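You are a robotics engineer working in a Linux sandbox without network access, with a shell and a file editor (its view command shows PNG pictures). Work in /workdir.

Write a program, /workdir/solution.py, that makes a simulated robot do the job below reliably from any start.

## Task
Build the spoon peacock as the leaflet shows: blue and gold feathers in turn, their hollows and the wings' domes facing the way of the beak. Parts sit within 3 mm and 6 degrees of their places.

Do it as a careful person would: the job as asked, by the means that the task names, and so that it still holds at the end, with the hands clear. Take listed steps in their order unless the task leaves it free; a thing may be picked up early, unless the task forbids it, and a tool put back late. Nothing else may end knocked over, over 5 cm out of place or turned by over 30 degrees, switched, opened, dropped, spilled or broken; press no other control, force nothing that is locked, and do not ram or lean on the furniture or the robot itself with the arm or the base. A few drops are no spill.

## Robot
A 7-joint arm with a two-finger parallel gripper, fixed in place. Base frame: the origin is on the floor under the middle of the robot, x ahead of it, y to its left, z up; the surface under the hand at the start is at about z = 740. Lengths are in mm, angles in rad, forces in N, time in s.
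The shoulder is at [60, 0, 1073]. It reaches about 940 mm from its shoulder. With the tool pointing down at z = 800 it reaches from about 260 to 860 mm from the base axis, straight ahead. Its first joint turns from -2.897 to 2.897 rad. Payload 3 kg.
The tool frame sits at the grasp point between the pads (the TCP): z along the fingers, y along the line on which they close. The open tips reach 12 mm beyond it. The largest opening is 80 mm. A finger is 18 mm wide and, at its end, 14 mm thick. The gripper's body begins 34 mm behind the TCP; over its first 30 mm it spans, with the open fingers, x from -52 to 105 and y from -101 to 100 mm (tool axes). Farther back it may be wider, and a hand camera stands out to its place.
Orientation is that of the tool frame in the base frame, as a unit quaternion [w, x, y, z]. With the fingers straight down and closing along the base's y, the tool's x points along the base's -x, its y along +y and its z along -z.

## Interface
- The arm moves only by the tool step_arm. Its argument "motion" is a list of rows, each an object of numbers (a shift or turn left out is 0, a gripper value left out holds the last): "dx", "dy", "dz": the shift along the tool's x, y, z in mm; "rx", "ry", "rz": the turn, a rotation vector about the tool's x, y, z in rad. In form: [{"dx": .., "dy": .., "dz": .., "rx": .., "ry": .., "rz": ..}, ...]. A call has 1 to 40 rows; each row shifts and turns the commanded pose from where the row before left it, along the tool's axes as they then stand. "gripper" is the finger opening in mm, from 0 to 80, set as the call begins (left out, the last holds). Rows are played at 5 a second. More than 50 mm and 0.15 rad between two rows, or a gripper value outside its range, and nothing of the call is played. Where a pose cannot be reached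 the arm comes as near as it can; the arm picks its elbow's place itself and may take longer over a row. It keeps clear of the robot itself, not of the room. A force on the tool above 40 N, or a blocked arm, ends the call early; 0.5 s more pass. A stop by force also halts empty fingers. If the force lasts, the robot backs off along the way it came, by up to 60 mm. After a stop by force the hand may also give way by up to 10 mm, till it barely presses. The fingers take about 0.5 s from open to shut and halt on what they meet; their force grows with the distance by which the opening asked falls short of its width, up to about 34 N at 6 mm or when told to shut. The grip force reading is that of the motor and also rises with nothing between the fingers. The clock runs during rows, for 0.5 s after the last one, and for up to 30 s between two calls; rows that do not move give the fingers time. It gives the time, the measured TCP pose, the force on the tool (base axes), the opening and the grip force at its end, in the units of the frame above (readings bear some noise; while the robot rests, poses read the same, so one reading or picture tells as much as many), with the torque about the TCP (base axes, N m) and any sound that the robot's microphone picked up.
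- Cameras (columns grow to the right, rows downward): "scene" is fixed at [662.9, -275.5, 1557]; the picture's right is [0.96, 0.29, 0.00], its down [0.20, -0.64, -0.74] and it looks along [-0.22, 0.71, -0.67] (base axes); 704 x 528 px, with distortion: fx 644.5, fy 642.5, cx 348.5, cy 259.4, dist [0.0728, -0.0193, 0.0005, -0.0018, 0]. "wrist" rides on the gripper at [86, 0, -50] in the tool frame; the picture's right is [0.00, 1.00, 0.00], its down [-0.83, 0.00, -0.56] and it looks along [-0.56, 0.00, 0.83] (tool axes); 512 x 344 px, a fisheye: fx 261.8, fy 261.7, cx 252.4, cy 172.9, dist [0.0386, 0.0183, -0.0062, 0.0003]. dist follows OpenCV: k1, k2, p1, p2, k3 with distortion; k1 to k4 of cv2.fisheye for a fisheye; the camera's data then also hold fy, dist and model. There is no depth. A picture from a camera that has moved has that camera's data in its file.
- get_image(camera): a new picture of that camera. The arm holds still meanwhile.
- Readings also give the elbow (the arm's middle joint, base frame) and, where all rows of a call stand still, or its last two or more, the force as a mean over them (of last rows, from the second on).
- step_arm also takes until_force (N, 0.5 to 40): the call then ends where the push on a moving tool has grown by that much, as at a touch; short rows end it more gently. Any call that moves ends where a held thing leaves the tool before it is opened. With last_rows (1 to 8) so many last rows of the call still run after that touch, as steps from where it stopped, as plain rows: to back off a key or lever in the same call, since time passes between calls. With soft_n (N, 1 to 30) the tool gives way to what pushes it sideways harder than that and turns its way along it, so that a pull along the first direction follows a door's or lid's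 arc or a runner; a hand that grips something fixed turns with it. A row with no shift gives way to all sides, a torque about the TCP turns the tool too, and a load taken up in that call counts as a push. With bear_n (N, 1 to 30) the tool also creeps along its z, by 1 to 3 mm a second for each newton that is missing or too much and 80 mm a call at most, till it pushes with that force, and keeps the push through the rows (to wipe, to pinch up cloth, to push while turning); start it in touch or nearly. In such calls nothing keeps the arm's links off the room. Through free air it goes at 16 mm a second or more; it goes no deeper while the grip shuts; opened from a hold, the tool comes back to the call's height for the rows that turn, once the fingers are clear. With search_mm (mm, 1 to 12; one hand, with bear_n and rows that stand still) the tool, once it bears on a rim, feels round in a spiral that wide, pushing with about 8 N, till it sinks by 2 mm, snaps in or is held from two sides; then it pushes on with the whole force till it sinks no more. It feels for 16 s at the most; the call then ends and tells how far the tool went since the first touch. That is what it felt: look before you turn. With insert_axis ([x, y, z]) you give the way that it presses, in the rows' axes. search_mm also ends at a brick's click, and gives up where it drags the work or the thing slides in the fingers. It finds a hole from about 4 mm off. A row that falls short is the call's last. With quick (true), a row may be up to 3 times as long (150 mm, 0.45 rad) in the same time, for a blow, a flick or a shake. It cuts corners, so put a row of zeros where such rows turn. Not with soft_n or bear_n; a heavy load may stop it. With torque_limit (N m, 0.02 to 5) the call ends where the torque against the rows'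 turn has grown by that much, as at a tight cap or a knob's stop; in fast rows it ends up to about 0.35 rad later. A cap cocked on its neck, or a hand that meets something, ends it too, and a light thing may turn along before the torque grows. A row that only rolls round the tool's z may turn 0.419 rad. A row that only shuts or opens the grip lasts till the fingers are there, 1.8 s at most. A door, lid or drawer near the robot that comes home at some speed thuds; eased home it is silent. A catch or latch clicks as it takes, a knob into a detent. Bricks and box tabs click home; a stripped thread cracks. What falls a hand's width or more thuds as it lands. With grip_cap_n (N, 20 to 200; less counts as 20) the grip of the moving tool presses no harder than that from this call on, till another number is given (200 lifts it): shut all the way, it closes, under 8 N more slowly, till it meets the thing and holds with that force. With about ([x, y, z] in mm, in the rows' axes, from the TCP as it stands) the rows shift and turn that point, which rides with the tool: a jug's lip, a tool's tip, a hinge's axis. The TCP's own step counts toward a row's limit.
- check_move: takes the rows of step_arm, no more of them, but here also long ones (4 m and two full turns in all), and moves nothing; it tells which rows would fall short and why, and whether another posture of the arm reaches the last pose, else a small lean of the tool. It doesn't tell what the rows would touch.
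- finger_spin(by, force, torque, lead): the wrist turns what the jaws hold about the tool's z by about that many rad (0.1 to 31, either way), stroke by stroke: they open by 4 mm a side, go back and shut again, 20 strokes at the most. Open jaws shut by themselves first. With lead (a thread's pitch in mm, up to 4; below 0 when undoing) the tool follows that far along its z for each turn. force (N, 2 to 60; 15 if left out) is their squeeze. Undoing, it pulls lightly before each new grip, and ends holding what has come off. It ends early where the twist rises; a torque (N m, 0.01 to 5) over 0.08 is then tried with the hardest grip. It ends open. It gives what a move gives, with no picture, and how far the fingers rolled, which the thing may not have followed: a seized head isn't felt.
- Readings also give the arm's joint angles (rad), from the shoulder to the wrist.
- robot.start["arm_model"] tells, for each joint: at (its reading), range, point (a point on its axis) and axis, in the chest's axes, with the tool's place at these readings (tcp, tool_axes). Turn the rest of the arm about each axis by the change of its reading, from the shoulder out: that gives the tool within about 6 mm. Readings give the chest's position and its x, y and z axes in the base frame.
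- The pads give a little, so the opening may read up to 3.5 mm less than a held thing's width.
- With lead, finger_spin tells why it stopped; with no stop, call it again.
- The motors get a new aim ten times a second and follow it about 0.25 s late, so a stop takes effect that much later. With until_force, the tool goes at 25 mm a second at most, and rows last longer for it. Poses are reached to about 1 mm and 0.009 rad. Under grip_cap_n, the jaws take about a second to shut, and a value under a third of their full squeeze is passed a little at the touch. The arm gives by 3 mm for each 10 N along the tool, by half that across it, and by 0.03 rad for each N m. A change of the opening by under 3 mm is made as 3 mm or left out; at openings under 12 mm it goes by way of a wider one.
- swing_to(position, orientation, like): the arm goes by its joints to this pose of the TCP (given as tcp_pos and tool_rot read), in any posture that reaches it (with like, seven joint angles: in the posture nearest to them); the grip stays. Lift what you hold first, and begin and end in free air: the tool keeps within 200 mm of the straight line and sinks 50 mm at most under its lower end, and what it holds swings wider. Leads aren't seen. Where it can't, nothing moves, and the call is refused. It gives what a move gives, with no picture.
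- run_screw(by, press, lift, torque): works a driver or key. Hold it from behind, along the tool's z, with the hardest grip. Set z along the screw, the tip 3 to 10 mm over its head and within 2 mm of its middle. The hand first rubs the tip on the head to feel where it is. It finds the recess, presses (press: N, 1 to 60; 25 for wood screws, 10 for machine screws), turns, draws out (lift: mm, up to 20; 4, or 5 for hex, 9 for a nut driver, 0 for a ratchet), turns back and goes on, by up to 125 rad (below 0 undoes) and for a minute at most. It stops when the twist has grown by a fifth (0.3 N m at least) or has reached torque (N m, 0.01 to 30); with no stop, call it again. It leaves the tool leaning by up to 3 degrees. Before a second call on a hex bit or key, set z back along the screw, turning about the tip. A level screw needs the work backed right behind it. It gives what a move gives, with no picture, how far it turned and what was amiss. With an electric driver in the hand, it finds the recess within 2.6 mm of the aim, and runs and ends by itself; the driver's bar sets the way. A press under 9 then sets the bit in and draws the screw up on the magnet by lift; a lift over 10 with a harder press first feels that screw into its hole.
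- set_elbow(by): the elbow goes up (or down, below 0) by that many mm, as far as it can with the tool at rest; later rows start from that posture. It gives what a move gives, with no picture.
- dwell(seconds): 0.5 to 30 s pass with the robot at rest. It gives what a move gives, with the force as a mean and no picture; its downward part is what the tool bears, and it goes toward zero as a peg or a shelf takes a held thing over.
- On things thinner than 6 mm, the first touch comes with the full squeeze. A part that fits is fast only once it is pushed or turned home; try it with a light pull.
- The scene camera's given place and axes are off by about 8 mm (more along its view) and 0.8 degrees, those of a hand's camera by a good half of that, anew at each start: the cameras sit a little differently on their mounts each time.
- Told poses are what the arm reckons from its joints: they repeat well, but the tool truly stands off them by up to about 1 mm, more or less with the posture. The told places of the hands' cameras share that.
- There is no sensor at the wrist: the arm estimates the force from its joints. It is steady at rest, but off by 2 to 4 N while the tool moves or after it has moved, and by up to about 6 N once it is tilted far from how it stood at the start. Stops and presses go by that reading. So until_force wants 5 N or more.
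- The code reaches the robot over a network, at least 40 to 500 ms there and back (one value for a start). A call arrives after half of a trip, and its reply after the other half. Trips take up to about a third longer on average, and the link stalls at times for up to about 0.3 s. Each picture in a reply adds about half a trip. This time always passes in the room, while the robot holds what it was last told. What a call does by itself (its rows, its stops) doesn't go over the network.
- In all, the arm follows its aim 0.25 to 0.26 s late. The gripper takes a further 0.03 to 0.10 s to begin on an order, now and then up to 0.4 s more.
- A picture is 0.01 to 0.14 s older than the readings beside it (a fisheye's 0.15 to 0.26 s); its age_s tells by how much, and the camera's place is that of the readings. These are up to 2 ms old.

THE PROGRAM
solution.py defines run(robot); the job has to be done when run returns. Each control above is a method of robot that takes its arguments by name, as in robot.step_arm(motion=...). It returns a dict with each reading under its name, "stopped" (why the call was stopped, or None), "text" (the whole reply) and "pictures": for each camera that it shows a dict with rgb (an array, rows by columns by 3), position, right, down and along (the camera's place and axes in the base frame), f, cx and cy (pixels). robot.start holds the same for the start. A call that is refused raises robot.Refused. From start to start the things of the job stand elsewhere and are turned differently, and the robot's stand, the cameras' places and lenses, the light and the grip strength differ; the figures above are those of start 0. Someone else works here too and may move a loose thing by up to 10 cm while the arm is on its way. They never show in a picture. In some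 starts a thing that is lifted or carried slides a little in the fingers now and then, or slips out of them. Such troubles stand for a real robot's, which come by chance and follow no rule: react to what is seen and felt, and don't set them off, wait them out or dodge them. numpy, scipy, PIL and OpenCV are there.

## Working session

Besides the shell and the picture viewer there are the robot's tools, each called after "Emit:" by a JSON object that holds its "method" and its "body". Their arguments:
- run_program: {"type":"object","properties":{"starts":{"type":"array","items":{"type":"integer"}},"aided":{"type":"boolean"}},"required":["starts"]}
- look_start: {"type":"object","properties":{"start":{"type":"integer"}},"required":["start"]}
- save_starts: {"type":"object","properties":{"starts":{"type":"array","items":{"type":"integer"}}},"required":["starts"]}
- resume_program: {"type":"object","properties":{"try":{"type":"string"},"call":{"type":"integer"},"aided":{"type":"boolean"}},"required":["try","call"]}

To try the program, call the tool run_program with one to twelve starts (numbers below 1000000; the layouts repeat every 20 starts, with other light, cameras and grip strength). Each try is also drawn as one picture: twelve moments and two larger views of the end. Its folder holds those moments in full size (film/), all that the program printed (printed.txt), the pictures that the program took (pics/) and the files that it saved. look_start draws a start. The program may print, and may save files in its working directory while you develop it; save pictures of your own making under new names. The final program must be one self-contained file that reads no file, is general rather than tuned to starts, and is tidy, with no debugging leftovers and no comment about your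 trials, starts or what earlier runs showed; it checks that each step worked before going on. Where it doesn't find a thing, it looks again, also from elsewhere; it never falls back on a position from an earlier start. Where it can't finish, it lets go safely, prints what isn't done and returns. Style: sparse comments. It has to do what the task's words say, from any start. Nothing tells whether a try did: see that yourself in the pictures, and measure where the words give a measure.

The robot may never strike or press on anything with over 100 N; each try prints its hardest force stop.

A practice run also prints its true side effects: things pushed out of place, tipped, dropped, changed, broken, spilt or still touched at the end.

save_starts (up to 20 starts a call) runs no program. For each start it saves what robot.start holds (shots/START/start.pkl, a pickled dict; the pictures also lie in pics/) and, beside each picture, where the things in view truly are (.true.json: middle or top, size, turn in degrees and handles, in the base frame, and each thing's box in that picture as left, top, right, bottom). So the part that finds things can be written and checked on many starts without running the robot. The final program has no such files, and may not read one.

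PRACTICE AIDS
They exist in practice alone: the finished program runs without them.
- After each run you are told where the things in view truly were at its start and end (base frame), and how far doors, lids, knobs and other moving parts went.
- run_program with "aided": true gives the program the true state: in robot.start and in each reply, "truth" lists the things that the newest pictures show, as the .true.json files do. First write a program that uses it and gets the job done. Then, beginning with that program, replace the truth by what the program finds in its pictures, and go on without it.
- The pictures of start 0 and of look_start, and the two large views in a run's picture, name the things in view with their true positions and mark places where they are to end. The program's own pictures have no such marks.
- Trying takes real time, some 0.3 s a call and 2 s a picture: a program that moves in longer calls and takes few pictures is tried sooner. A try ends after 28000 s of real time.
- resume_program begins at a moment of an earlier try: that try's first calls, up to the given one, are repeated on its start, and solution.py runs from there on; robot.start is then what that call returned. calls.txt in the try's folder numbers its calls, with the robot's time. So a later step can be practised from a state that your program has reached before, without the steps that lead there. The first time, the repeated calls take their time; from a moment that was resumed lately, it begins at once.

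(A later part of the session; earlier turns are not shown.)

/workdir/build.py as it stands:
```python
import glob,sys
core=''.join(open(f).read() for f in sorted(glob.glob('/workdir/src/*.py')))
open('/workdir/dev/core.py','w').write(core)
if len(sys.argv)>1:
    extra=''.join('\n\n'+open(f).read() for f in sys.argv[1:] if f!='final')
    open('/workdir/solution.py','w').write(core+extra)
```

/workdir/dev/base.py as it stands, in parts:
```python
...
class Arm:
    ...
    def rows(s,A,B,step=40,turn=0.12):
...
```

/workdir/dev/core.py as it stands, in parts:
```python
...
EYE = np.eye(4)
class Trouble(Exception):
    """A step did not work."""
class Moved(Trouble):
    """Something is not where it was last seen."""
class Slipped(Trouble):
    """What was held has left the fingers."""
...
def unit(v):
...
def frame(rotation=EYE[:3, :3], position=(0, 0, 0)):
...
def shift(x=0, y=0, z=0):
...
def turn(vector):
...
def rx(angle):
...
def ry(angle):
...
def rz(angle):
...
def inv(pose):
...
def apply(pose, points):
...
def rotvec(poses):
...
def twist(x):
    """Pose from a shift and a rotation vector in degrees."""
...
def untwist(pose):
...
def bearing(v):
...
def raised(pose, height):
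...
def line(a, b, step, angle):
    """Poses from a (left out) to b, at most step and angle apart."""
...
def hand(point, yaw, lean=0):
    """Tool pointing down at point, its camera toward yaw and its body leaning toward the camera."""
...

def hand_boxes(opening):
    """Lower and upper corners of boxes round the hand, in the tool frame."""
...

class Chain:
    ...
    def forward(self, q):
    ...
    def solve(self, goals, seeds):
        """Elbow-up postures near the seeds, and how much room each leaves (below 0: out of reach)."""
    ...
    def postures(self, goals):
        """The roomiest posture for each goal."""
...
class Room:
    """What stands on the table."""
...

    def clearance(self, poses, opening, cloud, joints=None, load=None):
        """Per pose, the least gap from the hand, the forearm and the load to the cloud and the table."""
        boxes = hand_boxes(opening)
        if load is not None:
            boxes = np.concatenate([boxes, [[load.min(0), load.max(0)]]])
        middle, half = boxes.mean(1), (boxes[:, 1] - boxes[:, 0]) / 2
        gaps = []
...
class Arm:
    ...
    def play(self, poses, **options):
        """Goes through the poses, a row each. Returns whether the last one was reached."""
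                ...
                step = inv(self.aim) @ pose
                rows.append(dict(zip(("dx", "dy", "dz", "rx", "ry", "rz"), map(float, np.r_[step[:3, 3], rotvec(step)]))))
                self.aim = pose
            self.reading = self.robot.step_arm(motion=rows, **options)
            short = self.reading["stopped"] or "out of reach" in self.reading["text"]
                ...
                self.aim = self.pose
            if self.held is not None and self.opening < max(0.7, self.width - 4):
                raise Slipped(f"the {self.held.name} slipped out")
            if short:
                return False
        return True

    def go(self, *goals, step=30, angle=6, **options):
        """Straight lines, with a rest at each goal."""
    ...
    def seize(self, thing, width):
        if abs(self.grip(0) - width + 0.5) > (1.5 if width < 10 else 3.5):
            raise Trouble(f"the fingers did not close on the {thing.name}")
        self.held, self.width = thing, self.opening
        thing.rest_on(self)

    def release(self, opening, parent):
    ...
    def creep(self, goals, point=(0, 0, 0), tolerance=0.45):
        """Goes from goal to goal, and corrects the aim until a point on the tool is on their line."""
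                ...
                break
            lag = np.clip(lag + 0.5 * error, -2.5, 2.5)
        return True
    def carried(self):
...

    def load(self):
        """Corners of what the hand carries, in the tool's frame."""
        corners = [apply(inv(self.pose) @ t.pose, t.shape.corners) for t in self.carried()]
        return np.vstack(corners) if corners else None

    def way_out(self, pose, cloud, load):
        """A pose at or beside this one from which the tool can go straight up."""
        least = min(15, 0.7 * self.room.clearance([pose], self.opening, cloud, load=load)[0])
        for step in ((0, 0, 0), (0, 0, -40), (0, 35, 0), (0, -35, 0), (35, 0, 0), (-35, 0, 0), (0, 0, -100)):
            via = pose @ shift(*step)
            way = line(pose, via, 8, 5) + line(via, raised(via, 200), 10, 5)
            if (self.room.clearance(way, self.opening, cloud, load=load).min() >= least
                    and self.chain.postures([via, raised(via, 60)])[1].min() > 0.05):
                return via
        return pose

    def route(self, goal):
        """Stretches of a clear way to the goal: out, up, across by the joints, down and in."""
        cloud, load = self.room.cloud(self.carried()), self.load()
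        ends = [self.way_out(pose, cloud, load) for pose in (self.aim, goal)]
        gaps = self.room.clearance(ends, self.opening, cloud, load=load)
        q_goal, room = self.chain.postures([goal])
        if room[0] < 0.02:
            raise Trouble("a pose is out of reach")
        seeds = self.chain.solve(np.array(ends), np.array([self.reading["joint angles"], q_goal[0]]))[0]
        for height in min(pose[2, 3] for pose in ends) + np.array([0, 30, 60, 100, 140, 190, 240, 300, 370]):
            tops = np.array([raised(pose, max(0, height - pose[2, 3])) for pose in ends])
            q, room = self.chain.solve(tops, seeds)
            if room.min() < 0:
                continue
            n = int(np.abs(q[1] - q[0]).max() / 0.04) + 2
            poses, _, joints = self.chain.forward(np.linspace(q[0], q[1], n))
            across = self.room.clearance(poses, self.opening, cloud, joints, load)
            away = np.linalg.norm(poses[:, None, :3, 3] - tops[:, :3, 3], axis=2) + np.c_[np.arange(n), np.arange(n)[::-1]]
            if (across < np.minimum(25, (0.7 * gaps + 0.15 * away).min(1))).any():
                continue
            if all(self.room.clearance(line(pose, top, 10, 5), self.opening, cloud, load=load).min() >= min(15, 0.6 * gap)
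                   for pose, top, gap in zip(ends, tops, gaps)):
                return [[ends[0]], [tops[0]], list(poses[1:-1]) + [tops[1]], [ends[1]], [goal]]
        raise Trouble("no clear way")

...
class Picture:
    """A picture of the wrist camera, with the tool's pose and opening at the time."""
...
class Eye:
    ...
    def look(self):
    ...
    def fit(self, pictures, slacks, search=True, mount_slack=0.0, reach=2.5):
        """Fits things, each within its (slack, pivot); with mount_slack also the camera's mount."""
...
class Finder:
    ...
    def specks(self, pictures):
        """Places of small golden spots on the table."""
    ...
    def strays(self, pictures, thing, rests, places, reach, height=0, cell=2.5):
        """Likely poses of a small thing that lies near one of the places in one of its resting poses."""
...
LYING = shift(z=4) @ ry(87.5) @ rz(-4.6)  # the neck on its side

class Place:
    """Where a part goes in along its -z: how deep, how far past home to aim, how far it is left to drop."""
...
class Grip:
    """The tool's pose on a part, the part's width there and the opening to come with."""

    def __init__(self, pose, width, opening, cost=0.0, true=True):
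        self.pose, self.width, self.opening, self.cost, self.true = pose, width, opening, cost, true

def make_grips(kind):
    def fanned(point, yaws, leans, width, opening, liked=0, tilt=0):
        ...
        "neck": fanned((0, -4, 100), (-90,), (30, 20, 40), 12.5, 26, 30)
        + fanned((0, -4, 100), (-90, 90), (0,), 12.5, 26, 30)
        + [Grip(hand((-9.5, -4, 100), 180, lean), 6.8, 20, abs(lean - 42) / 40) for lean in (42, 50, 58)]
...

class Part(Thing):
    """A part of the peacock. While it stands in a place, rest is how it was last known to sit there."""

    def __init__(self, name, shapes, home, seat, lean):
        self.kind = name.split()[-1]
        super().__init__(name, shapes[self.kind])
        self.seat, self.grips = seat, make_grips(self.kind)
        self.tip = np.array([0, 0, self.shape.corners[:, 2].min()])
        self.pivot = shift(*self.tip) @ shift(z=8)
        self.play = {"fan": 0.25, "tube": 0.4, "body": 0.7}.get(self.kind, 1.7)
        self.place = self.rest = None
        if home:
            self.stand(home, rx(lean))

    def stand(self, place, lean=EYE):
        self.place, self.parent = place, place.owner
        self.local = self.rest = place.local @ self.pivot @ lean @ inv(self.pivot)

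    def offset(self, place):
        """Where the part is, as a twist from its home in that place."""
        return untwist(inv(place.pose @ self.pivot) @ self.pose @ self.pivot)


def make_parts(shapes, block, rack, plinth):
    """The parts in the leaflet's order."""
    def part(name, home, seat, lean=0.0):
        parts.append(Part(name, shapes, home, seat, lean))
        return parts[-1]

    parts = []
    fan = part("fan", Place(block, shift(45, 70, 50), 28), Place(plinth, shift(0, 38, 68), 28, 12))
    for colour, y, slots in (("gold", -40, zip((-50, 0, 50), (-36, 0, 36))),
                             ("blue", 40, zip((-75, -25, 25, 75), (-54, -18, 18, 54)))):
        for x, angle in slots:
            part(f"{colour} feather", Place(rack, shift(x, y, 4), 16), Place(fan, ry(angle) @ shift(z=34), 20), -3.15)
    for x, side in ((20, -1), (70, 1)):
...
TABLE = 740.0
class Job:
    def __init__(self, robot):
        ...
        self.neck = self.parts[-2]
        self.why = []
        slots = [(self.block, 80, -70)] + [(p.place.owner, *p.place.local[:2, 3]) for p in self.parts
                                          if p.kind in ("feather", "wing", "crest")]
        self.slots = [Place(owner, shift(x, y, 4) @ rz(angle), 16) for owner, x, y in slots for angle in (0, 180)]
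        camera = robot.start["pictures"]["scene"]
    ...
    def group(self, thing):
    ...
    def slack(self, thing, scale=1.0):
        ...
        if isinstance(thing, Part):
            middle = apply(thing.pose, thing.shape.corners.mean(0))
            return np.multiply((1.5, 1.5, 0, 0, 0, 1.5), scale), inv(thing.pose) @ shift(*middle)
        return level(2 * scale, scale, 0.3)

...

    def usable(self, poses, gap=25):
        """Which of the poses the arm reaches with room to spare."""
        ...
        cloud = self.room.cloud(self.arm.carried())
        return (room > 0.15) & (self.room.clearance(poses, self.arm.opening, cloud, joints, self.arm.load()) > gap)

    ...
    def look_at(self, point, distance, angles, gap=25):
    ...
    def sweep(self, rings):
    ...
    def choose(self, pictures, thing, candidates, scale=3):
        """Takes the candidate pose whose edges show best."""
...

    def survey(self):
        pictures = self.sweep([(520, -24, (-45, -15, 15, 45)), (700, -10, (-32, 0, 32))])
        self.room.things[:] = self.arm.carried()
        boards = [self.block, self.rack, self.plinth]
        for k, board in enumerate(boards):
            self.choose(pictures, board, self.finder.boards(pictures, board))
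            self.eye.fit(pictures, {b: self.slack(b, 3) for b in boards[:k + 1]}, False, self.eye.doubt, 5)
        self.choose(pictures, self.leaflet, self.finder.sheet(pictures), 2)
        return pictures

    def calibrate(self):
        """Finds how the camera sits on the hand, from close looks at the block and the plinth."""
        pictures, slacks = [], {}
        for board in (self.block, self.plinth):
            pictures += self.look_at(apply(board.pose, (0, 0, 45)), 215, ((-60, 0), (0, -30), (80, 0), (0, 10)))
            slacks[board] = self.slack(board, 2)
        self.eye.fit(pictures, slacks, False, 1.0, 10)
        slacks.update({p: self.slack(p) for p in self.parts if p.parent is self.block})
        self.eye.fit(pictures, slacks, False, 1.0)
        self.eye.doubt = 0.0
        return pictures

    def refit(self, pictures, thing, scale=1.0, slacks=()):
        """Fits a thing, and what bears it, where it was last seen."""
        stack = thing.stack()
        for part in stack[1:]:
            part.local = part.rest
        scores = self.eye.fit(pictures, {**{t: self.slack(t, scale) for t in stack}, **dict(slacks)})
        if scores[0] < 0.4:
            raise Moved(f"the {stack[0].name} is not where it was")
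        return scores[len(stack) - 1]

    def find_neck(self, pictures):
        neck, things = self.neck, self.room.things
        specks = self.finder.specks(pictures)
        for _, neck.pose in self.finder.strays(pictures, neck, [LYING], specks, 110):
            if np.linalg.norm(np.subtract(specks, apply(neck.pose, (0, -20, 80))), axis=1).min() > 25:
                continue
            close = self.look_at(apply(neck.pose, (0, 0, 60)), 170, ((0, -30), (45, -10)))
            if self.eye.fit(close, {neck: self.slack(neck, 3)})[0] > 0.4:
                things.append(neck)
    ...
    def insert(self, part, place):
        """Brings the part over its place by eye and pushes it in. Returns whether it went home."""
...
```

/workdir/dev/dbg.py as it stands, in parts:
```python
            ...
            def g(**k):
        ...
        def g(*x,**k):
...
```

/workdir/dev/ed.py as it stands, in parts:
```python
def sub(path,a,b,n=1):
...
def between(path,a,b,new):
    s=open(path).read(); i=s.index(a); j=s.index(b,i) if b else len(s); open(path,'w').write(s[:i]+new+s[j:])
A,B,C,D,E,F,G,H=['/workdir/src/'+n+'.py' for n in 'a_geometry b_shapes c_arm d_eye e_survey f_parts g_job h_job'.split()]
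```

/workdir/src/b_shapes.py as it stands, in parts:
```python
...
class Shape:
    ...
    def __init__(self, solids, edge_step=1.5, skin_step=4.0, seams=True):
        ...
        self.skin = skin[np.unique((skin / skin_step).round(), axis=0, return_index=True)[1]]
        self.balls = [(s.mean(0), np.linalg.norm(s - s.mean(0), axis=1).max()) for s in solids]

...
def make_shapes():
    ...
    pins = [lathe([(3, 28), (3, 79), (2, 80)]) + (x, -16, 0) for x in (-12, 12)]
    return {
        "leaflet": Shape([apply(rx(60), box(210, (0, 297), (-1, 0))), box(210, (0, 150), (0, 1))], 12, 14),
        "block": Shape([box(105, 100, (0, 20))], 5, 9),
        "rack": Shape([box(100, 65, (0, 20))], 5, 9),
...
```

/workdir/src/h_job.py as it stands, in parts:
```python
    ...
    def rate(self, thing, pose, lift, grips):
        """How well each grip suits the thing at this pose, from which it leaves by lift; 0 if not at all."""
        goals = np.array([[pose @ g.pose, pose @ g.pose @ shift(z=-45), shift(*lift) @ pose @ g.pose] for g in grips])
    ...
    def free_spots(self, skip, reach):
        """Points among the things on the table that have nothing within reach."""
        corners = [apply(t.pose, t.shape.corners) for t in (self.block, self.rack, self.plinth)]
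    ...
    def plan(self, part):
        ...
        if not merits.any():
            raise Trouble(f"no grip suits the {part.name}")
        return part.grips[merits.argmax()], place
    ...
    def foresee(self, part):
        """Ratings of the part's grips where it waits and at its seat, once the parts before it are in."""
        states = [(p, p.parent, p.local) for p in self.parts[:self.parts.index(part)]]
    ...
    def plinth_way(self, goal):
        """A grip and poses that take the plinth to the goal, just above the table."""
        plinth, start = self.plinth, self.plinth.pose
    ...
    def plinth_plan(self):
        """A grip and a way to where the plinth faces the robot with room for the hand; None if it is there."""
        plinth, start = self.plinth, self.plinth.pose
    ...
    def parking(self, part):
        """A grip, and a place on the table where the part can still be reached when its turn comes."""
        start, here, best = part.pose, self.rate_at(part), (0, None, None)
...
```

```bash
cd /workdir && PYTHONPATH=dev python - <<'E'
from ed import *
sub(C,'''    def clearance(self, poses, opening, cloud, joints=None, load=None):
        """Per pose, the least gap from the hand, the forearm and the load to the cloud and the table."""
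        boxes = hand_boxes(opening)
        if load is not None:
            boxes = np.concatenate([boxes, [[load.min(0), load.max(0)]]])
''','''    def ground(self, points):
        """Height of the table or the board under each point."""
        heights = np.full(points.shape[:-1], self.table)
        for board in self.things:
            if board.name in BOARDS:
                size = board.shape.corners[:8].max(0)
                heights[(np.abs(apply(inv(board.pose), points)[..., :2]) < size[:2]).all(-1)] = self.table + size[2]
        return heights

    def settled(self, shape, pose, reach=24):
        """The pose after it has tipped and sunk until its middle lies lowest."""
        tilts = np.radians(np.mgrid[-1:1.01:0.08, -1:1.01:0.08, :1].reshape(3, -1).T * reach)
        for tilts in (tilts, tilts / 10):
            middle = apply(pose, shape.middle)
            points = (apply(pose, shape.skin) - middle) @ Rotation.from_rotvec(-tilts).as_matrix() + middle
            lifts = (self.ground(points) - points[..., 2]).max(1)
            best = (lifts + 2 * (tilts ** 2).sum(1)).argmin()
            pose = shift(*middle + (0, 0, lifts[best])) @ turn(tilts[best]) @ shift(*-middle) @ pose
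        return pose

    def clearance(self, poses, opening, cloud, joints=None, load=()):
        """Per pose, the least gap from the hand, the forearm and the load to the cloud and the table."""
        boxes = np.array([*hand_boxes(opening), *load])
''')
sub(C,'''                rows.append(dict(zip(("dx", "dy", "dz", "rx", "ry", "rz"), map(float, np.r_[step[:3, 3], rotvec(step)]))))
                self.aim = pose
''','''                row = np.r_[step[:3, 3].round(1), rotvec(step).round(3)]
                rows.append(dict(zip(("dx", "dy", "dz", "rx", "ry", "rz"), row.tolist())))
                self.aim = self.aim @ shift(*row[:3]) @ turn(row[3:])
''')
sub(C,'''            if self.held is not None and self.opening < max(0.7, self.width - 4):
                raise Slipped(f"the {self.held.name} slipped out")
''','''            if self.held is not None and self.opening < max(0.7, self.width - 4):
                thing, self.held = self.held, None
                thing.rest_on(None)
                raise Slipped(f"the {thing.name} slipped out of the fingers")
''')
sub(C,'''lag = np.clip(lag + 0.5 * error, -2.5, 2.5)''','''lag = np.clip(lag + 0.5 * error, -3, 3)''')
between(C,'''    def load(self):''',None,'''    def load(self):
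        """Boxes round what the hand carries, in the tool's frame."""
        chunks = [apply(inv(self.pose) @ t.pose, chunk) for t in self.carried()
                  for chunk in np.array_split(t.shape.skin[np.argsort(t.shape.skin[:, 2])], 5)]
        return [(chunk.min(0), chunk.max(0)) for chunk in chunks]

    def way_out(self, pose, cloud, load):
        """A pose at or beside this one from which the tool can go straight up."""
        enough = min(15, 0.7 * self.room.clearance([pose], self.opening, cloud, load=load)[0])
        best, widest = pose, -np.inf
        for step in ((0, 0, 0), (0, 0, -40), (0, 35, 0), (0, -35, 0), (35, 0, 0), (-35, 0, 0), (0, 0, -100)):
            via = pose @ shift(*step)
            way = line(pose, via, 8, 5) + line(via, raised(via, 200), 10, 5)
            gap = self.room.clearance(way, self.opening, cloud, load=load).min()
            if gap > widest + 1 and (not any(step) or self.chain.postures([via, raised(via, 60)])[1].min() > 0.05):
                best, widest = via, gap
            if widest >= enough:
                break
        return best

    def ladder(self, pose, seed, heights):
        """Poses over this one, drawn in toward the base where the arm runs short, and their postures."""
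        inward = -unit(pose[:3, 3] * (1, 1, 0))
        rungs = np.array([[shift(*inward * pull) @ raised(pose, max(0, height - pose[2, 3]))
                           for pull in range(0, 241, 30)] for height in heights])
        q, room = self.chain.solve(rungs.reshape(-1, 4, 4), seed)
        q, room = q.reshape(len(heights), -1, 7), room.reshape(len(heights), -1)
        fits = room >= np.clip(0.8 * room[0, 0], 0.02, 0.25)
        count = int(np.cumprod(fits.any(1)).sum())
        chosen = np.arange(count), fits.argmax(1)[:count]
        return rungs[chosen], q[chosen]

    def route(self, goal):
        """Stretches of a clear way to the goal: out, up, across by the joints, down and in."""
        cloud, load = self.room.cloud(self.carried()), self.load()
        q_goal, room = self.chain.postures([goal])
        if room[0] < 0.02:
            raise Trouble("a pose is out of reach")
        ends = np.array([self.way_out(pose, cloud, load) for pose in (self.aim, goal)])
        gaps = self.room.clearance(ends, self.opening, cloud, load=load)
        heights = ends[:, 2, 3].min() + np.array([0, 30, 60, 100, 140, 190, 240, 300, 370, 450])
        (up, q_up), (down, q_down) = map(self.ladder, ends, (self.reading["joint angles"], q_goal[0]), [heights] * 2)
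        best, margin = None, 0.35
        for k in range(min(len(up), len(down))):
            climb = line(up[max(k - 1, 0)], up[k], 10, 5) + line(down[max(k - 1, 0)], down[k], 10, 5)
            if self.room.clearance(climb, self.opening, cloud, load=load).min() < min(2, 0.3 * gaps.min()):
                break
            n = int(np.abs(q_down[k] - q_up[k]).max() / 0.04) + 2
            poses, _, joints = self.chain.forward(np.linspace(q_up[k], q_down[k], n))
            away = np.linalg.norm(poses[:, None, :3, 3] - ends[:, :3, 3], axis=2) + np.c_[np.arange(n), np.arange(n)[::-1]]
            wanted = np.minimum(25, (0.7 * gaps + 0.15 * away).min(1))
            share = ((self.room.clearance(poses, self.opening, cloud, joints, load) + 0.5) / np.maximum(wanted, 0.5)).min()
            if share > margin:
                best, margin = [ends[:1], up[:k + 1], [*poses[1:-1], down[k]], down[k::-1], [goal]], share
            if margin >= 1:
                break
        if best is None:
            raise Trouble("no clear way was found")
        return best

    def travel(self, goal):
        step, angle = (45, 8) if self.held is None else (32, 6)
        for _ in range(3):
            poses, last = [], self.aim
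            for stretch in self.route(goal):
                moved = len(poses)
                for pose, after in zip(stretch, [*stretch[1:], None]):
                    if not np.allclose(pose, last) and (after is None or len(line(last, after, step, angle)) > 1):
                        poses += line(last, pose, step, angle)
                        last = pose
                poses += [last] * (len(poses) > moved)
            if self.play(poses):
                self.aim = self.aim @ twist(untwist(inv(self.aim) @ self.pose) * np.repeat([0.5, 0.3], 3))
                return
            if self.reading["stopped"]:
                raise Moved("the arm was stopped on its way")
        raise Trouble("the arm does not get to its goal")
''')
sub(C,'''def hand_boxes(opening):''','''BOARDS = ("block", "rack", "plinth")


def hand_boxes(opening):''')
sub(B,'''        self.balls = [''','''        volumes = [ConvexHull(solid).volume for solid in solids]
        self.middle = self.skin.mean(0)
        self.balls = [''')
sub(B,'''        volumes = [ConvexHull(solid).volume for solid in solids]
''','')
E
python build.py; python - <<'E'
import sys; sys.path.insert(0,'/workdir/dev')
from fake import *
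room=Room(740.)
for n in ('feather','wing','crest','fan','tube','neck','body'):
    s=S[n]; print(n,s.middle,len(s.skin))
    pl=ConvexHull(s.corners).equations; h=-(pl[:,:3]@s.middle+pl[:,3]); seen=[]
    for k in np.argsort(h):
        if h[k]<=h[pl[:,:3]@pl[k,:3]>np.cos(np.radians(20))].min()+1e-6 and all(pl[k,:3]@v<.9 for v in seen): seen.append(pl[k,:3]); print('   down',pl[k,:3],round(h[k],1))
t0=time.time(); print(untwist(inv(LYING)@room.settled(S['neck'],ry(90))),time.time()-t0)
E
```

```text
feather [ 0.3   1.18 89.93] 215
   down [-0. -1. -0.] 2.2
   down [ 0.    1.   -0.05] 3.9
   down [ 1.  -0.  -0.1] 12.2
   down [-1.  -0.  -0.1] 12.8
   down [ 0.22 -0.    0.97] 44.6
   down [-0.22 -0.    0.97] 44.8
   down [ 0.82  0.   -0.57] 53.4
   down [-0.82 -0.   -0.57] 53.9
   down [ 0.  0. -1.] 89.9
wing [-0.05 -2.01 48.5 ] 249
   down [0. 1. 0.] 3.0
   down [-0.01 -1.   -0.06] 5.9
   down [-0.85 -0.44 -0.29] 16.3
   down [ 0.85 -0.44 -0.29] 16.4
   down [-1.   -0.    0.03] 18.2
   down [ 1.   -0.    0.03] 18.3
   down [-0.21 -0.    0.98] 32.7
   down [-0.  0. -1.] 48.5
crest [-0.35 -0.14 32.  ] 86
   down [-0.   -1.   -0.03] 1.7
   down [ 0.    1.   -0.03] 2.0
   down [-0.58 -0.8  -0.13] 6.7
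   down [-0.58  0.8  -0.13] 6.9
   down [ 0.58 -0.8  -0.13] 7.1
   down [ 0.58  0.8  -0.13] 7.3
   down [-0.93 -0.3  -0.2 ] 9.5
   down [-0.93  0.3  -0.2 ] 9.6
   down [ 0.93 -0.3  -0.2 ] 10.2
   down [ 0.93  0.3  -0.2 ] 10.3
   down [-0.   -0.82  0.57] 11.3
   down [-0.    0.82  0.57] 11.5
   down [-0.48 -0.67  0.57] 15.3
   down [-0.48  0.67  0.57] 15.5
   down [ 0.48 -0.67  0.57] 15.7
   down [0.48 0.67 0.57] 15.8
   down [-0.17 -0.27  0.95] 17.4
   down [-0.17  0.27  0.95] 17.5
   down [-0.78 -0.25  0.57] 18.6
   down [-0.78  0.25  0.57] 18.6
   down [ 0.78 -0.25  0.57] 19.1
   down [0.78 0.25 0.57] 19.2
   down [-0.82 -0.   -0.57] 20.2
   down [ 0.82  0.   -0.57] 20.8
   down [ 0.  0. -1.] 32.0
fan [ 0.04 -0.23 18.6 ] 694
   down [-0.   -1.    0.07] 6.0
   down [-0.    1.    0.07] 6.4
   down [ 0.79  0.   -0.62] 34.5
   down [-0.79  0.   -0.62] 34.5
   down [0. 0. 1.] 35.3
   down [-0. -0. -1.] 46.6
tube [ 0.02  0.12 15.57] 74
   down [0.16 0.99 0.  ] 5.7
   down [ 0.  0. -1.] 15.6
   down [ 0. -0.  1.] 18.4
neck [ 0.   -3.55 69.52] 213
   down [ 0.93  0.37 -0.03] 7.5
   down [-0.93  0.37 -0.03] 7.5
   down [ 0.26 -0.91 -0.32] 20.5
   down [-0.24 -0.91 -0.33] 20.6
   down [-0.56 -0.67  0.49] 22.1
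   down [ 0.54 -0.67  0.51] 22.5
   down [-0.   -0.72  0.7 ] 25.4
   down [0. 0. 1.] 32.5
   down [ 0.82 -0.   -0.57] 42.0
   down [-0.82 -0.   -0.57] 42.0
   down [-0. -0. -1.] 69.5
body [-0.06  0.02 37.82] 864
   down [-0.94 -0.28 -0.2 ] 24.2
   down [ 0.94 -0.28 -0.2 ] 24.3
   down [-0.77  0.54 -0.33] 27.0
   down [ 0.77  0.54 -0.33] 27.1
   down [0.   0.82 0.57] 29.3
   down [-0.    0.74 -0.67] 29.5
   down [ 0.   -0.74 -0.67] 29.6
   down [-0.    0.09  1.  ] 30.4
   down [-0.68 -0.29  0.68] 33.3
   down [ 0.68 -0.29  0.68] 33.4
   down [-0. -0. -1.] 37.8
[-735.63  -59.78   32.31   -0.38   -0.12   -9.7 ] 0.004492044448852539
```

```bash
cd /workdir && cp -r src /tmp/src_old && PYTHONPATH=dev python - <<'E'
from ed import *
sub(C,'''                thing, self.held = self.held, None
                thing.rest_on(None)
                raise Slipped(f"the {thing.name} slipped out of the fingers")
''','''                thing, self.held = self.held, None
                thing.rest_on(None)
                self.room.things.remove(thing)
                raise Slipped(f"the {thing.name} slipped out of the fingers")
''')
sub(C,'''        if abs(self.grip(0) - width + 0.5) > (1.5 if width < 10 else 3.5):
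            raise Trouble(f"the fingers did not close on the {thing.name}")
        self.held, self.width = thing, self.opening
        thing.rest_on(self)
''','''        if self.grip(0) < 0.7 or abs(self.opening - width + 0.5) > (1.7 if width < 10 else 3.5):
            return False
        self.held, self.width = thing, self.opening
        thing.rest_on(self)
        return True
''')
sub(B,'''"block": Shape([box(105, 100, (0, 20))], 5, 9),''','''"block": Shape([box(105, 100, (0, 20)), box((40, 50), (65, 75), (20, 50))] + pegs, 5, 9),''')
sub(B,'''    return {
        "leaflet"''','''    pegs = [lathe([(3, 20), (3, top)], 8) + (x, y, 0) for x, y, top in ((20, 5, 50), (70, 5, 50), (-77, 50, 40), (-53, 50, 40))]
    return {
        "leaflet"''')
between(F,'''LYING = ''','''class Place''','''X, Y = EYE[:2, :3]

# How parts lie when they do not stand in a place.
RESTS = {
    "fan": [rx(-90)], "feather": [rx(-90), rx(90)], "tube": [rx(-90)], "wing": [rx(-90), rx(90)], "crest": [rx(-90)],
    "neck": [ry(87.5) @ rz(-4.6), ry(-87.5) @ rz(4.6)],
    "body": [ry(80) @ rz(16), ry(-80) @ rz(-16), ry(68) @ rz(-35), ry(-68) @ rz(35), rx(-48), rx(48), rx(-125), rx(185)],
}

# Where lying parts can be pinched: the point, the closing line, the width and how far the fingers may pass the point.
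PINCHES = {
    "fan": [((0, 0, -17), X, 14.6, 6)],
    "feather": [((0, 0, 78), X, 5.2, 4)],
    "tube": [((0, 0, 27), X, 11.5, 5)],
    "body": [((0, -21.9, 64), X, 12.5, 5), ((0, -21.9, 64), Y, 6.9, 5), ((0, 0, 36.2), X, 46.5, 10)],
    "wing": [((0, 0, 50), X, 36, 6), ((0, 0, 18), X, 8, 4)],
    "neck": [((0, -4, 97), Y, 6.8, 5), ((0, 4.3, 58), Y, 2, 4), ((0, 0, 11), Y, 2.2, 4)],
    "crest": [((0, 0, 46), X, 27, 4), ((0, 0, 22), X, 8, 4)],
}


''')
between(F,'''    def __init__(self, pose, width, opening, cost''','''def make_grips''','''    def __init__(self, pose, width, opening, cost=0.0, thin=False):
        self.pose, self.width, self.opening, self.cost, self.thin = pose, width, opening, cost, thin


''')
between(F,'''        + fanned((0, -4, 100), (-90, 90)''','''        "crest"''','''        + fanned((0, -4, 100), (-90, 90), (0,), 12.5, 26, 30),
''')
between(F,'''class Part(Thing)''','''    def stand(''','''class Part(Thing):
    """A part of the peacock. While it stands in a place, rest is how it was last known to sit there."""

    def __init__(self, name, shapes, home, seat, lean):
        self.kind = name.split()[-1]
        super().__init__(name, shapes[self.kind])
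        self.home, self.seat, self.grips = home, seat, make_grips(self.kind)
        self.tip = np.array([0, 0, self.shape.corners[:, 2].min()])
        self.pivot = shift(*self.tip) @ shift(z=8)
        self.play = {"fan": 0.25, "tube": 0.4, "body": 0.7}.get(self.kind, 1.7)
        self.place = self.rest = None
        if home:
            self.stand(home, rx(lean))

''')
sub(F,'''        self.local = self.rest = place.local @ self.pivot @ lean @ inv(self.pivot)
''','''        self.local = self.rest = place.local @ self.pivot @ lean @ inv(self.pivot)
        self.grips = make_grips(self.kind)

    def lie(self, room):
        """Notes that the part lies loose, and works out the grips that its bed allows."""
        self.rest_on(None)
        self.place, self.grips = None, make_grips(self.kind)
        for rank, (point, axis, width, depth) in enumerate(PINCHES[self.kind]):
            point, closing = apply(self.pose, point), self.pose[:3, :3] @ axis
            if abs(closing[2]) > 0.6:
                continue
            down = unit(closing * closing[2] - (0, 0, 1))
            beside = point + np.outer(np.linspace(-1, 1, 9), closing) * (width / 2 + 20)
            room_below = (beside[:, 2] - room.ground(beside)).min() / -down[2] - 1
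            corner = frame(np.c_[np.cross(closing, down), closing, down], point + down * min(depth, room_below))
            for flip, lean in itertools.product((0, 180), (0, 25, 38, 46)):
                pose = inv(self.pose) @ corner @ rz(flip) @ ry(lean) @ shift(9.5 * np.sign(lean), 0, -12)
                self.grips.append(Grip(pose, width, min(width + 13, 79), rank / 4, room_below < 2))
''')
E
cat > src/h_plan.py <<'E'

    # ------------------------------------------------------------ planning

    def rate(self, thing, pose, lift, grips):
        """How well each grip suits the thing at this pose, from which it leaves by lift; 0 if not at all."""
        goals = np.array([[pose @ g.pose, pose @ g.pose @ shift(z=-45), shift(*lift) @ pose @ g.pose] for g in grips])
        cloud = self.room.cloud(self.group(thing))
        cloud = cloud[np.linalg.norm(cloud - pose[:3, 3], axis=1) < 480]
        merits = np.zeros(len(grips))
        gaps = [self.room.clearance(poses, g.opening, cloud).min() for poses, g in zip(goals, grips)]
        clear = np.flatnonzero(np.array(gaps) > 0.3)
        if len(clear):
            q, room = self.arm.chain.postures(goals[clear].reshape(-1, 4, 4))
            joints = self.arm.chain.forward(q)[2]
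            whole = np.ptp(q[:, 6].reshape(-1, 3), axis=1) < 1.5
            for k, spare, points in zip(clear, room.reshape(-1, 3).min(1) * whole, joints[::3]):
                if spare > 0.08 and self.room.clearance(goals[k, :1], grips[k].opening, cloud, points[None])[0] > 0.3:
                    merits[k] = min(spare / 0.5, 1) * (0.5 + min(gaps[k] / 16, 0.5)) / (1 + 0.5 * grips[k].cost)
        return merits

    def rate_at(self, part, place=None):
        pose = part.pose if place is None else place.pose @ shift(z=place.drop)
        place = place or part.place
        lift = pose[:3, 2] * (place.depth + 10) if place and place.depth else (0, 0, 25)
        return self.rate(part, pose, lift, part.grips)

    def free_spots(self, skip, reach):
        """Points among the things on the table that have nothing within reach."""
        corners = [apply(t.pose, t.shape.corners) for t in (self.block, self.rack, self.plinth)]
        corners.append(apply(self.leaflet.pose, [(-210, 0, 0), (210, 0, 0)]))
        planes = ConvexHull(np.vstack(corners)[:, :2]).equations
        spots = np.mgrid[-400:401:20, -500:501:20].reshape(2, -1).T + self.plinth.pose[:2, 3]
        gaps = cKDTree(self.room.cloud(skip)[:, :2]).query(spots)[0]
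        return spots[((spots @ planes[:, :2].T + planes[:, 2]).max(1) < -20) & (gaps > reach)]

    def plan(self, part):
        """The grip and the next place for a part: its seat, else a perch or a bed from which it gets there."""
        here = np.eye(len(part.grips))[-1] if self.arm.held is part else self.rate_at(part)
        onward = self.rate_at(part, part.seat)
        options = [(here * onward, part.seat)]
        for places in (self.perches, self.beds):
            if max(merits.max() for merits, _ in options) < 0.08:
                stages = [(self.rate_at(part, place), place) for place in places(part)]
                stages = [(merits * 0.7 * np.sqrt((merits * onward).max()), place) for merits, place in stages]
                onward = np.max([merits for merits, _ in stages] + [onward], axis=0)
                options += [(here * merits, place) for merits, place in stages]
        merits, place = max(options, key=lambda option: option[0].max())
        if not merits.any():
            raise Trouble(f"no grip suits the {part.name}")
        return part.grips[merits.argmax()], place

    def perches(self, part):
        """Free places in the holders where the part can stand."""
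        if part.kind in ("fan", "tube", "body"):
            home = part.home
            return [Place(home.owner, home.local @ rz(angle), home.depth, 1, home.depth - 11) for angle in (0, 180)]
        taken = [p.pose[:3, 3] for p in self.parts if p is not part]
        return [slot for slot in self.slots if np.linalg.norm(taken - slot.pose[:3, 3], axis=1).min() > 15]

    def beds(self, part):
        """Places on the boards and the table where the part could lie as it does now."""
        if part.place:
            return []
        spots = self.free_spots([part], 35)
        spots = spots[np.argsort(np.abs(np.linalg.norm(spots, axis=1) - 560))]
        chosen = [board.pose[:2, 3] for board in (self.rack, self.block)]
        for spot in spots:
            if len(chosen) < 8 and np.linalg.norm(chosen - spot, axis=1).min() > 55:
                chosen.append(spot)
        rest = max(RESTS[part.kind], key=lambda rest: rest[2, :3] @ part.pose[2, :3])
        points = apply(rest, part.shape.skin)
        rest = shift(*-(points.min(0) + points.max(0))[:2] / 2, 3 - points[:, 2].min()) @ rest
        cloud, places = cKDTree(self.room.cloud([part])), []
        for spot, angle in itertools.product(chosen, range(0, 360, 40)):
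            pose = shift(*spot, self.room.ground(np.array([[*spot, 0]]))[0]) @ rz(angle) @ rest
            points = apply(pose, part.shape.skin)
            if np.ptp(self.room.ground(points)) == 0 and cloud.query(points + (0, 0, 10))[0].min() > 10:
                places.append(Place(None, pose, 0))
        return places

    def foresee(self, part):
        """Ratings of the part's grips where it waits and at its seat, once the parts before it are in."""
        states = [(p, p.parent, p.local) for p in self.parts[:self.parts.index(part)]]
        for earlier, _, _ in states:
            earlier.parent, earlier.local = earlier.seat.owner, earlier.seat.local
        ratings = self.rate_at(part), self.rate_at(part, part.seat)
        for earlier, parent, local in states:
            earlier.parent, earlier.local = parent, local
        return ratings

    def suits(self, part, least):
        here, there = self.foresee(part)
        return there.max() > least and (here.max() > least / 3 or not part.place and self.rate_at(part).any())

    def plinth_way(self, goal):
        """A grip and poses that take the plinth to the goal, just above the table."""
        plinth, start = self.plinth, self.plinth.pose
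        cloud = self.room.cloud([plinth])
        low = cloud[(cloud[:, 2] < TABLE + 45) & (np.linalg.norm(cloud - start[:3, 3], axis=1) < 450)]
        ends = shift(*(goal - start)[:3, 3]) @ start, shift(*(start - goal)[:3, 3]) @ goal
        for via in (goal,) + ends:
            way = [start] + line(start, via, 8, 4) + line(via, goal, 8, 4)
            gaps = [np.linalg.norm(np.maximum(np.abs(apply(inv(pose), low)[:, :2]) - (70, 55), 0), axis=1).min()
                    for pose in way]
            if min(gaps) < min(6, gaps[0] - 0.3) or gaps[-1] < 10:
                continue
            for grip in make_grips("plinth"):
                poses = np.array(way[::3] + [goal]) @ grip.pose
                q, room = self.arm.chain.postures(poses)
                if (room.min() > 0.15 and np.abs(np.diff(q[:, 6])).max() < 1
                        and self.room.clearance(poses, grip.opening, cloud).min() > 5):
                    return grip, way

    def plinth_plan(self):
        """A grip and a way to where the plinth faces the robot with room for the hand; None if it is there."""
        plinth, start = self.plinth, self.plinth.pose
        options = [(0.0, start)] if unit(start[:2, 1]) @ unit(start[:2, 3]) > 0.8 else []
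        for spot, angle in itertools.product([start[:2, 3], *self.free_spots([plinth], 66)], (-8, 8, -24, 24)):
            reach = np.linalg.norm(spot)
            cost = np.linalg.norm(spot - start[:2, 3]) + abs(angle + 3) + 2 * max(0, abs(reach - 620) - 70)
            options.append((cost, shift(*spot, start[2, 3]) @ rz(bearing(spot) - 90 + angle)))
        options = [goal for _, goal in sorted(options, key=lambda option: option[0])[:160]]
        checks = self.parts[::-1]
        for least, goal in itertools.product((0.3, 0.12), options):
            way = None if goal is start else self.plinth_way(goal)
            if way or goal is start:
                plinth.pose = goal
                hindrance = next((part for part in checks if not self.suits(part, least)), None)
                plinth.pose = start
                if hindrance is None:
                    return way
                checks.sort(key=lambda part: part is not hindrance)
        raise Trouble("there is no room for the peacock")

    def parking(self, part):
        """A grip, and a place on the table where the part can still be reached when its turn comes."""
        start, here, best = part.pose, self.rate_at(part), (0, None, None)
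        middle = apply(start, part.shape.corners.mean(0))[:2]
        spots = self.free_spots([part], 62)
        away = np.linalg.norm(spots - self.plinth.pose[:2, 3], axis=1).clip(0, 240)
        for spot in spots[np.argsort(np.abs(np.linalg.norm(spots, axis=1) - 560) / 3 - away)[:40:4]]:
            for angle in range(0, 360, 45):
                part.pose = shift(*spot) @ rz(angle) @ shift(*-middle) @ start
                merits = here * self.rate_at(part) * self.foresee(part)[0].max()
                if merits.max() > best[0]:
                    best = merits.max(), part.grips[merits.argmax()], Place(None, raised(part.pose, 3), 0)
            if best[0] > 0.1:
                break
        part.pose = start
        if not best[0]:
            raise Trouble(f"there is no place to lay the {part.name} aside")
        return best[1:]
E
cat > src/i_handle.py <<'E'

    # ------------------------------------------------------------ handling

    def righted(self, thing, grip):
        """The pose that the jaws give a part with play: it keeps only its turn about their line."""
        if not isinstance(thing, Part) or not thing.place:
            return thing.pose
        offset, closing = thing.offset(thing.place), grip.pose[:3, 1]
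        offset[3:] = closing * (closing @ offset[3:])
        return thing.place.pose @ thing.pivot @ twist(offset) @ inv(thing.pivot)

    def take(self, thing, grip):
        """Looks from above, looks again from close, and closes the fingers on the thing."""
        arm = self.arm

        def before(distance):
            return self.righted(thing, grip) @ grip.pose @ shift(z=-distance)

        top = max(apply(t.pose, t.shape.corners)[:, 2].max() for t in self.group(thing.stack()[0]))
        if abs(arm.opening - grip.opening) > 2.5:
            arm.grip(grip.opening)
        above = [raised(before(30), max(15, top + 35 - before(30)[2, 3])), raised(before(30), 15), before(45)]
        arm.travel(next(itertools.compress(above, self.usable(above, 8, 0.05)), above[-1]))
        pictures = [self.eye.look()]
        self.refit(pictures, thing)
        if arm.go(before(30), step=15, until_force=10):
            pictures.append(self.eye.look())
            self.refit(pictures, thing)
            if arm.creep([before(distance) for distance in (10, 0)], tolerance=0.7):
                if grip.thin:
                    arm.go(raised(arm.aim, -2.2))
                thing.pose = self.righted(thing, grip)
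                if arm.seize(thing, grip.width):
                    thing.local = twist(untwist(thing.local @ grip.pose) * (1, 0, 1, 0, 1, 0)) @ inv(grip.pose)
                    return
                arm.grip(grip.opening)
        arm.go(arm.aim @ shift(z=-40), step=15)
        if isinstance(thing, Part):
            self.room.things.remove(thing)
        raise Moved(f"the fingers did not get hold of the {thing.name}")

    def pick(self, part, grip):
        """Takes the part and draws it out of its place; lets go again if the holder does not stay behind."""
        arm, place = self.arm, part.place
        self.take(part, grip)
        start, part.place = arm.aim, None
        part.grips.append(Grip(inv(part.local), grip.width, grip.opening))
        part.down = -arm.pose[2, :3]
        arm.go(shift(*(place.pose[:3, 2] * (place.depth + 8) if place else (0, 0, 25))) @ start, step=4)
        try:
            if place:
                self.refit([self.eye.look()], place.owner)
        except Moved:
            arm.go(start, step=4, until_force=10)
            self.let_go(part, place)
            raise

    def let_go(self, part, place):
        self.arm.go(self.arm.pose)
        self.arm.release(part.grips[-1].opening, place.owner)
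        if place.depth:
            part.stand(place)
        else:
            part.pose = self.room.settled(part.shape, part.pose, 10)
            part.lie(self.room)
        self.arm.go(self.arm.aim @ shift(z=-45), step=15)

    def lay(self, part, place):
        goal = place.pose @ inv(part.local)
        self.arm.travel(raised(goal, 25))
        self.arm.go(raised(goal, -2), step=5, until_force=8)
        self.let_go(part, place)
        self.room.things.remove(part)

    def fit_held(self, picture, part, handicap):
        """Fits the part in the fingers, also as if it had slid downward. Returns the slide that fits best."""
        start, results = part.local, []
        down = unit((part.down - self.arm.pose[2, :3]) * (1, 0, 1))
        for slide in (0, 4, 8, 12, 17):
            part.local = shift(*down * slide) @ start
            spread = np.array((0.6, 0.5, 0.6, 1.2, 0.6, 0.7)) + np.array((1.6, 0.4, 0.8, 1, 0.2, 0.2)) * np.sign(slide)
            score = self.eye.fit([picture], {part: (spread, inv(part.local))})[0]
            results.append((score - handicap * np.sign(slide), slide, part.local))
        _, slide, part.local = max(results, key=lambda result: result[0])
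        return slide

    def inspect(self, part):
        """Measures how the part sits in the fingers, with the white leaflet behind it."""
        arm, sheet = self.arm, self.leaflet.pose
        tip = apply(part.local, part.tip)
        options = []
        for x, height, lean, distance in itertools.product((-130, -60, 0, 60, 130), (70, 120), (0, 15, 30), (60, 110, 170)):
            tool = sheet @ hand((0, 0, 0), -90, lean)
            sight = tool[:3, :3] @ unit(tip - self.eye.mount[:3, 3])
            spot = apply(sheet, (x, height / np.tan(np.radians(60)), height))
            tool = shift(*(spot - distance * sight - apply(tool, tip))) @ tool
            options.append((distance + abs(x) / 3 + np.linalg.norm(tool[:3, 3] - self.plinth.pose[:3, 3]) / 4, tool))
        poses = [tool for _, tool in sorted(options, key=lambda option: option[0])]
        pose = next(itertools.compress(poses, self.usable(poses, 26)), None)
        if pose is None:
            raise Trouble("no place before the leaflet is in reach")
        arm.travel(pose)
        pictures = [self.eye.look()]
        for step in ((13, 4, 18), (-13, 12, 34)):
            arm.go(shift(*(sheet[:3, :3] @ step)) @ pose)
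            pictures.append(self.eye.look())
        # The print moves from picture to picture and the part does not, so the brightest of them wipes the print out.
        blank = Picture({**pictures[0].lens, "rgb": np.max([p.rgb for p in pictures], axis=0)}, arm.pose, arm.opening)
        if self.fit_held(blank, part, 0.02):
            self.eye.fit([blank], {part: self.slack(part)})
        part.grips[-1].pose, arm.width = inv(part.local), arm.opening

    def insert(self, part, place, miss):
        """Brings the part over its place by eye and pushes it in; after misses it aims a little to the sides."""
        arm, measured = self.arm, part.local
        sight = unit(apply(measured, part.tip) - self.eye.mount[:3, 3])
        guess = shift(*sight * (0, 0, 3, -3, 6, -6)[miss % 6]) @ measured

        def over(height):
            return place.pose @ shift(z=height) @ inv(guess)

        arm.travel(over(place.depth + 28))
        pictures = [self.eye.look()]
        self.refit(pictures, place.owner)
        slid = abs(arm.opening - arm.width) > 0.35 or miss < 2 and self.fit_held(pictures[0], part, 0.07)
        part.local = guess
        if slid:
            raise Trouble(f"the {part.name} seems to have slid in the fingers")
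        if arm.go(over(place.depth + 11), until_force=10):
            self.refit(pictures + [self.eye.look()], place.owner)
            if arm.creep([over(place.depth + gap) for gap in (5.5, 1.5)], apply(guess, part.tip)) and self.push(part, place):
                return self.let_go(part, place)
        self.withdraw(part, place)
        part.local = measured
        raise Trouble(f"the {part.name} did not go in")

    def push(self, part, place):
        """Pushes the held part in by stages, and watches whether the place gives way. Returns whether it is in."""
        arm, height = self.arm, part.offset(place)[2]
        for stage in range(3):
            goal = place.depth - 7 if height > place.depth - 2 else place.drop - place.push
            arm.go(shift(*place.pose[:3, 2] * (goal - height)) @ arm.aim, step=3, until_force=12 + 1.5 * place.push)
            try:
                self.refit([self.eye.look()], place.owner, 1.5)
            except Moved:
                self.withdraw(part, place)
                raise
            height = part.offset(place)[2]
            if not place.drop + 1.5 < height < place.depth - 2:
                break
        return height < place.drop + 2.5

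    def withdraw(self, part, place):
        rise = max(10, place.depth + 14 - part.offset(place)[2])
        self.arm.go(shift(*place.pose[:3, 2] * rise) @ self.arm.aim, step=6)

    def press(self, part):
        """Takes a part that stands too high in its seat and pushes it home."""
        grip = part.grips[(self.rate_at(part) * self.rate_at(part, part.seat)).argmax()]
        self.take(part, grip)
        part.grips.append(grip)
        self.push(part, Place(part.seat.owner, part.seat.local, part.seat.depth + 20, part.seat.push + 1))
        self.let_go(part, part.seat)

    def set_plinth(self):
        arm, plinth = self.arm, self.plinth
        for _ in range(3):
            plan = self.plinth_plan()
            if plan is None:
                return self.study(plinth)
            grip, way = plan
            self.take(plinth, grip)
            poses = [raised(pose, 7) @ grip.pose for pose in way]
            arm.go(poses[0], step=3)
            there = arm.play(poses[::2] + poses[-1:] * 2)
            arm.go(raised(arm.aim, -7), step=2)
            arm.release(grip.opening, None)
            plinth.pose = shift(*plinth.pose[:2, 3], way[0][2, 3]) @ rz(bearing(plinth.pose[:, 0]))
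            arm.go(raised(arm.aim, 50))
            self.study(plinth)
            if there:
                return
        raise Trouble("the plinth could not be turned")

    # ------------------------------------------------------------ the steps

    def prepare(self):
        """Turns the plinth toward the robot, and lays the neck aside if the tail would grow over it."""
        for run in (slice(1, 4), slice(4, 8)):
            self.parts[run] = sorted(self.parts[run], key=lambda p: np.linalg.norm((p.pose - self.plinth.pose)[:2, 3]))
        if self.arm.held is None:
            self.set_plinth()
            if not self.neck.place and self.foresee(self.neck)[0].max() < 0.15:
                grip, self.parked = self.parking(self.neck)
                self.pick(self.neck, grip)
        if self.arm.held is self.neck:
            self.lay(self.neck, self.parked)

    def seated(self, part):
        return part in self.room.things and part.place is part.seat and part.offset(part.seat)[2] < 2

    def advance(self, part, misses):
        """Takes the part one place further."""
        if part.place is part.seat:
            self.press(part)
        else:
            if self.arm.held is not part:
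                grip, place = self.plan(part)
                self.pick(part, grip)
                if not place.depth:
                    return self.lay(part, place)
            self.inspect(part)
            place = self.plan(part)[1]
            if not place.depth:
                return self.lay(part, place)
            self.insert(part, place, misses)
        if self.study(part) < 0.3:
            self.room.things.remove(part)
            raise Trouble(f"the {part.name} is not where it was put")

    def attempt(self, step, *arguments):
        """Runs a step once everything has been found; returns whether it worked."""
        try:
            self.take_stock()
            step(*arguments)
            return True
        except Trouble as trouble:
            print(trouble)
            self.stale |= isinstance(trouble, Moved)
            return False

    def build(self):
        if not any(self.attempt(self.prepare) for _ in range(5)):
            return
        for part in self.parts:
            misses = 0
            for _ in range(14):
                if not self.seated(part):
                    misses = (misses + 1) * (not self.attempt(self.advance, part, misses)) * (self.arm.held is part)
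            if not self.seated(part):
                return
E
rm src/h_job.py
PYTHONPATH=dev python - <<'E'
from ed import *
sub('/workdir/dev/ed.py',"A,B,C,D,E,F,G,H=","A,B,C,D,E,F,G,H,I=")
sub('/workdir/dev/ed.py',"h_job'","h_plan i_handle'")
sub(G,'''        self.why = []
''','''        self.stale, self.parked = True, None
''')
sub(G,'''shift(x, y, 4) @ rz(angle), 16) for''','''shift(x, y, 4) @ rz(angle), 16, 1, 4) for''')
sub(G,'''            middle = apply(thing.pose, thing.shape.corners.mean(0))
            return np.multiply((1.5, 1.5, 0, 0, 0, 1.5), scale), inv(thing.pose) @ shift(*middle)
''','''            pivot = shift(*apply(thing.pose, thing.shape.middle)) @ rz(bearing(thing.pose[:, 2]))
            return np.multiply((1.5, 1.5, 0.2, 1.5, 0.25, 1.5), scale), inv(thing.pose) @ pivot
''')
sub(G,'''    def usable(self, poses, gap=25):''','''    def usable(self, poses, gap=25, spare=0.15):''')
sub(G,'''(room > 0.15) &''','''(room > spare) &''')
between(G,'''    def survey(self):''',None,'''    def survey(self):
        """Finds the boards and the leaflet."""
        self.surveys += 1
        aside = (0, 8, -8)[self.surveys % 3 - 1]
        rings = (520, -24, np.add((-45, -15, 15, 45), aside)), (700, -10, np.add((-32, 0, 32), aside))
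        pictures, known = self.sweep(rings), self.room.things[:]
        self.room.things[:] = self.arm.carried()
        boards = [self.block, self.rack, self.plinth]
        for k, board in enumerate(boards):
            self.choose(pictures, board, self.finder.boards(pictures, board))
            self.eye.fit(pictures, {b: self.slack(b, 3) for b in boards[:k + 1]}, False, self.eye.doubt, 5)
        self.choose(pictures, self.leaflet, self.finder.sheet(pictures), 2)
        if known:
            self.room.things[:] = [t for t in self.room.things if t in known or not isinstance(t, Part)]
        return pictures

    def calibrate(self):
        """Finds how the camera sits on the hand, from close looks at the block and the plinth."""
        pictures, slacks = [], {}
        for board in (self.block, self.plinth):
            pictures += self.look_at(apply(board.pose, (0, 0, 45)), 215, ((-60, 0), (0, -30), (80, 0), (0, 10)))
            slacks[board] = self.slack(board, 2)
        self.eye.fit(pictures, slacks, False, 1.0, 10)
        slacks.update({p: self.slack(p) for p in self.parts if p.parent is self.block})
        if min(self.eye.fit(pictures, slacks, False, 1.0)[:2]) < 0.5:
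            raise Moved("the boards are not where they seemed to be")
        self.eye.doubt = 0.0

    def refit(self, pictures, thing, scale=1.0, slacks=()):
        """Fits a thing, and what bears it, where it was last seen."""
        stack = thing.stack()
        for part in stack[1:]:
            part.local = part.rest
        scores = self.eye.fit(pictures, {**{t: self.slack(t, scale) for t in stack}, **dict(slacks)})
        if scores[0] < (0.25 if isinstance(stack[0], Part) else 0.4):
            raise Moved(f"the {stack[0].name} is not where it was")
        return scores[len(stack) - 1]

    def study(self, thing):
        """Measures a standing thing and what it stands on, from two sides. Returns how well it showed."""
        middle = apply(thing.pose, (thing.shape.corners.min(0) + thing.shape.corners.max(0)) / 2)
        pictures = self.look_at(middle, 185, ((-40, 0), (40, 10)))
        if thing.parent is None:
            return self.refit(pictures, thing, 1.5)
        spread, pivot = self.slack(thing, 1.3)
        spread[2], results = 2, []
        for height in np.arange(0, thing.place.depth, 7):
            thing.stand(thing.place, shift(z=height))
            results.append((self.refit(pictures, thing, 1, {thing: (spread, pivot)}) - 0.06 * np.sign(height), thing.local))
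        score, thing.rest = max(results, key=lambda result: result[0])
        thing.local = thing.rest
        return score

    def find(self, part, pictures):
        things = self.room.things
        for place in [part.seat] + self.perches(part):
            last, offset = part.pose, part.offset(place)
            if np.hypot(*offset[:2]) < 25 and offset[2] < place.depth + 100 and np.linalg.norm(offset[3:]) < 40:
                part.stand(place)
                things.append(part)
                if self.study(part) > 0.4:
                    return
                things.remove(part)
                part.parent, part.local, part.place = None, last, None
        spots = self.finder.specks(pictures) if pictures else [apply(part.pose, part.shape.middle) * (1, 1, 0) + (0, 0, TABLE)]
        for spot in spots:
            close = self.look_at(spot, 200, ((0, -30), (50, -10), (-50, -10)))
            rests = [self.room.settled(part.shape, shift(-900) @ rest, 0) for rest in RESTS[part.kind]]
            results = []
            for merit, part.pose in self.finder.strays(close, part, [shift(900, 0, -TABLE) @ r for r in rests], [spot], 70, 0, 1.5):
                results.append((self.eye.fit(close, {part: self.slack(part, 3)})[0], merit, part.pose))
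            score, _, part.pose = max(results, key=lambda result: result[0] + result[1])
            if score > 0.35:
                part.lie(self.room)
                things.append(part)
                return
        raise Moved(f"the {part.name} was not found")

    def take_stock(self):
        """Finds whatever is not known to be where it was."""
        pictures = []
        if self.stale or self.plinth not in self.room.things:
            pictures = self.survey()
            if self.eye.doubt:
                self.calibrate()
            self.stale = False
        for part in self.parts:
            if part not in self.room.things:
                self.find(part, pictures)
''')
sub(G,'''self.stale, self.parked = True, None''','''self.stale, self.surveys, self.parked = True, 0, None''')
E
cat > dev/t26.py <<'E'
from shots import *
# absent / present scores and slide margins
r=Run('021_start31'); j=restore(r,201); ims=[]
for k in (200,178,176):
    j=restore(r,k); ims.append(draw(j.eye,r.pic(k),[j.block],2))
sheet(ims[:2],1,'/workdir/v/a.png')
E
python build.py; python dev/t26.py
```

```text
(no output)
```

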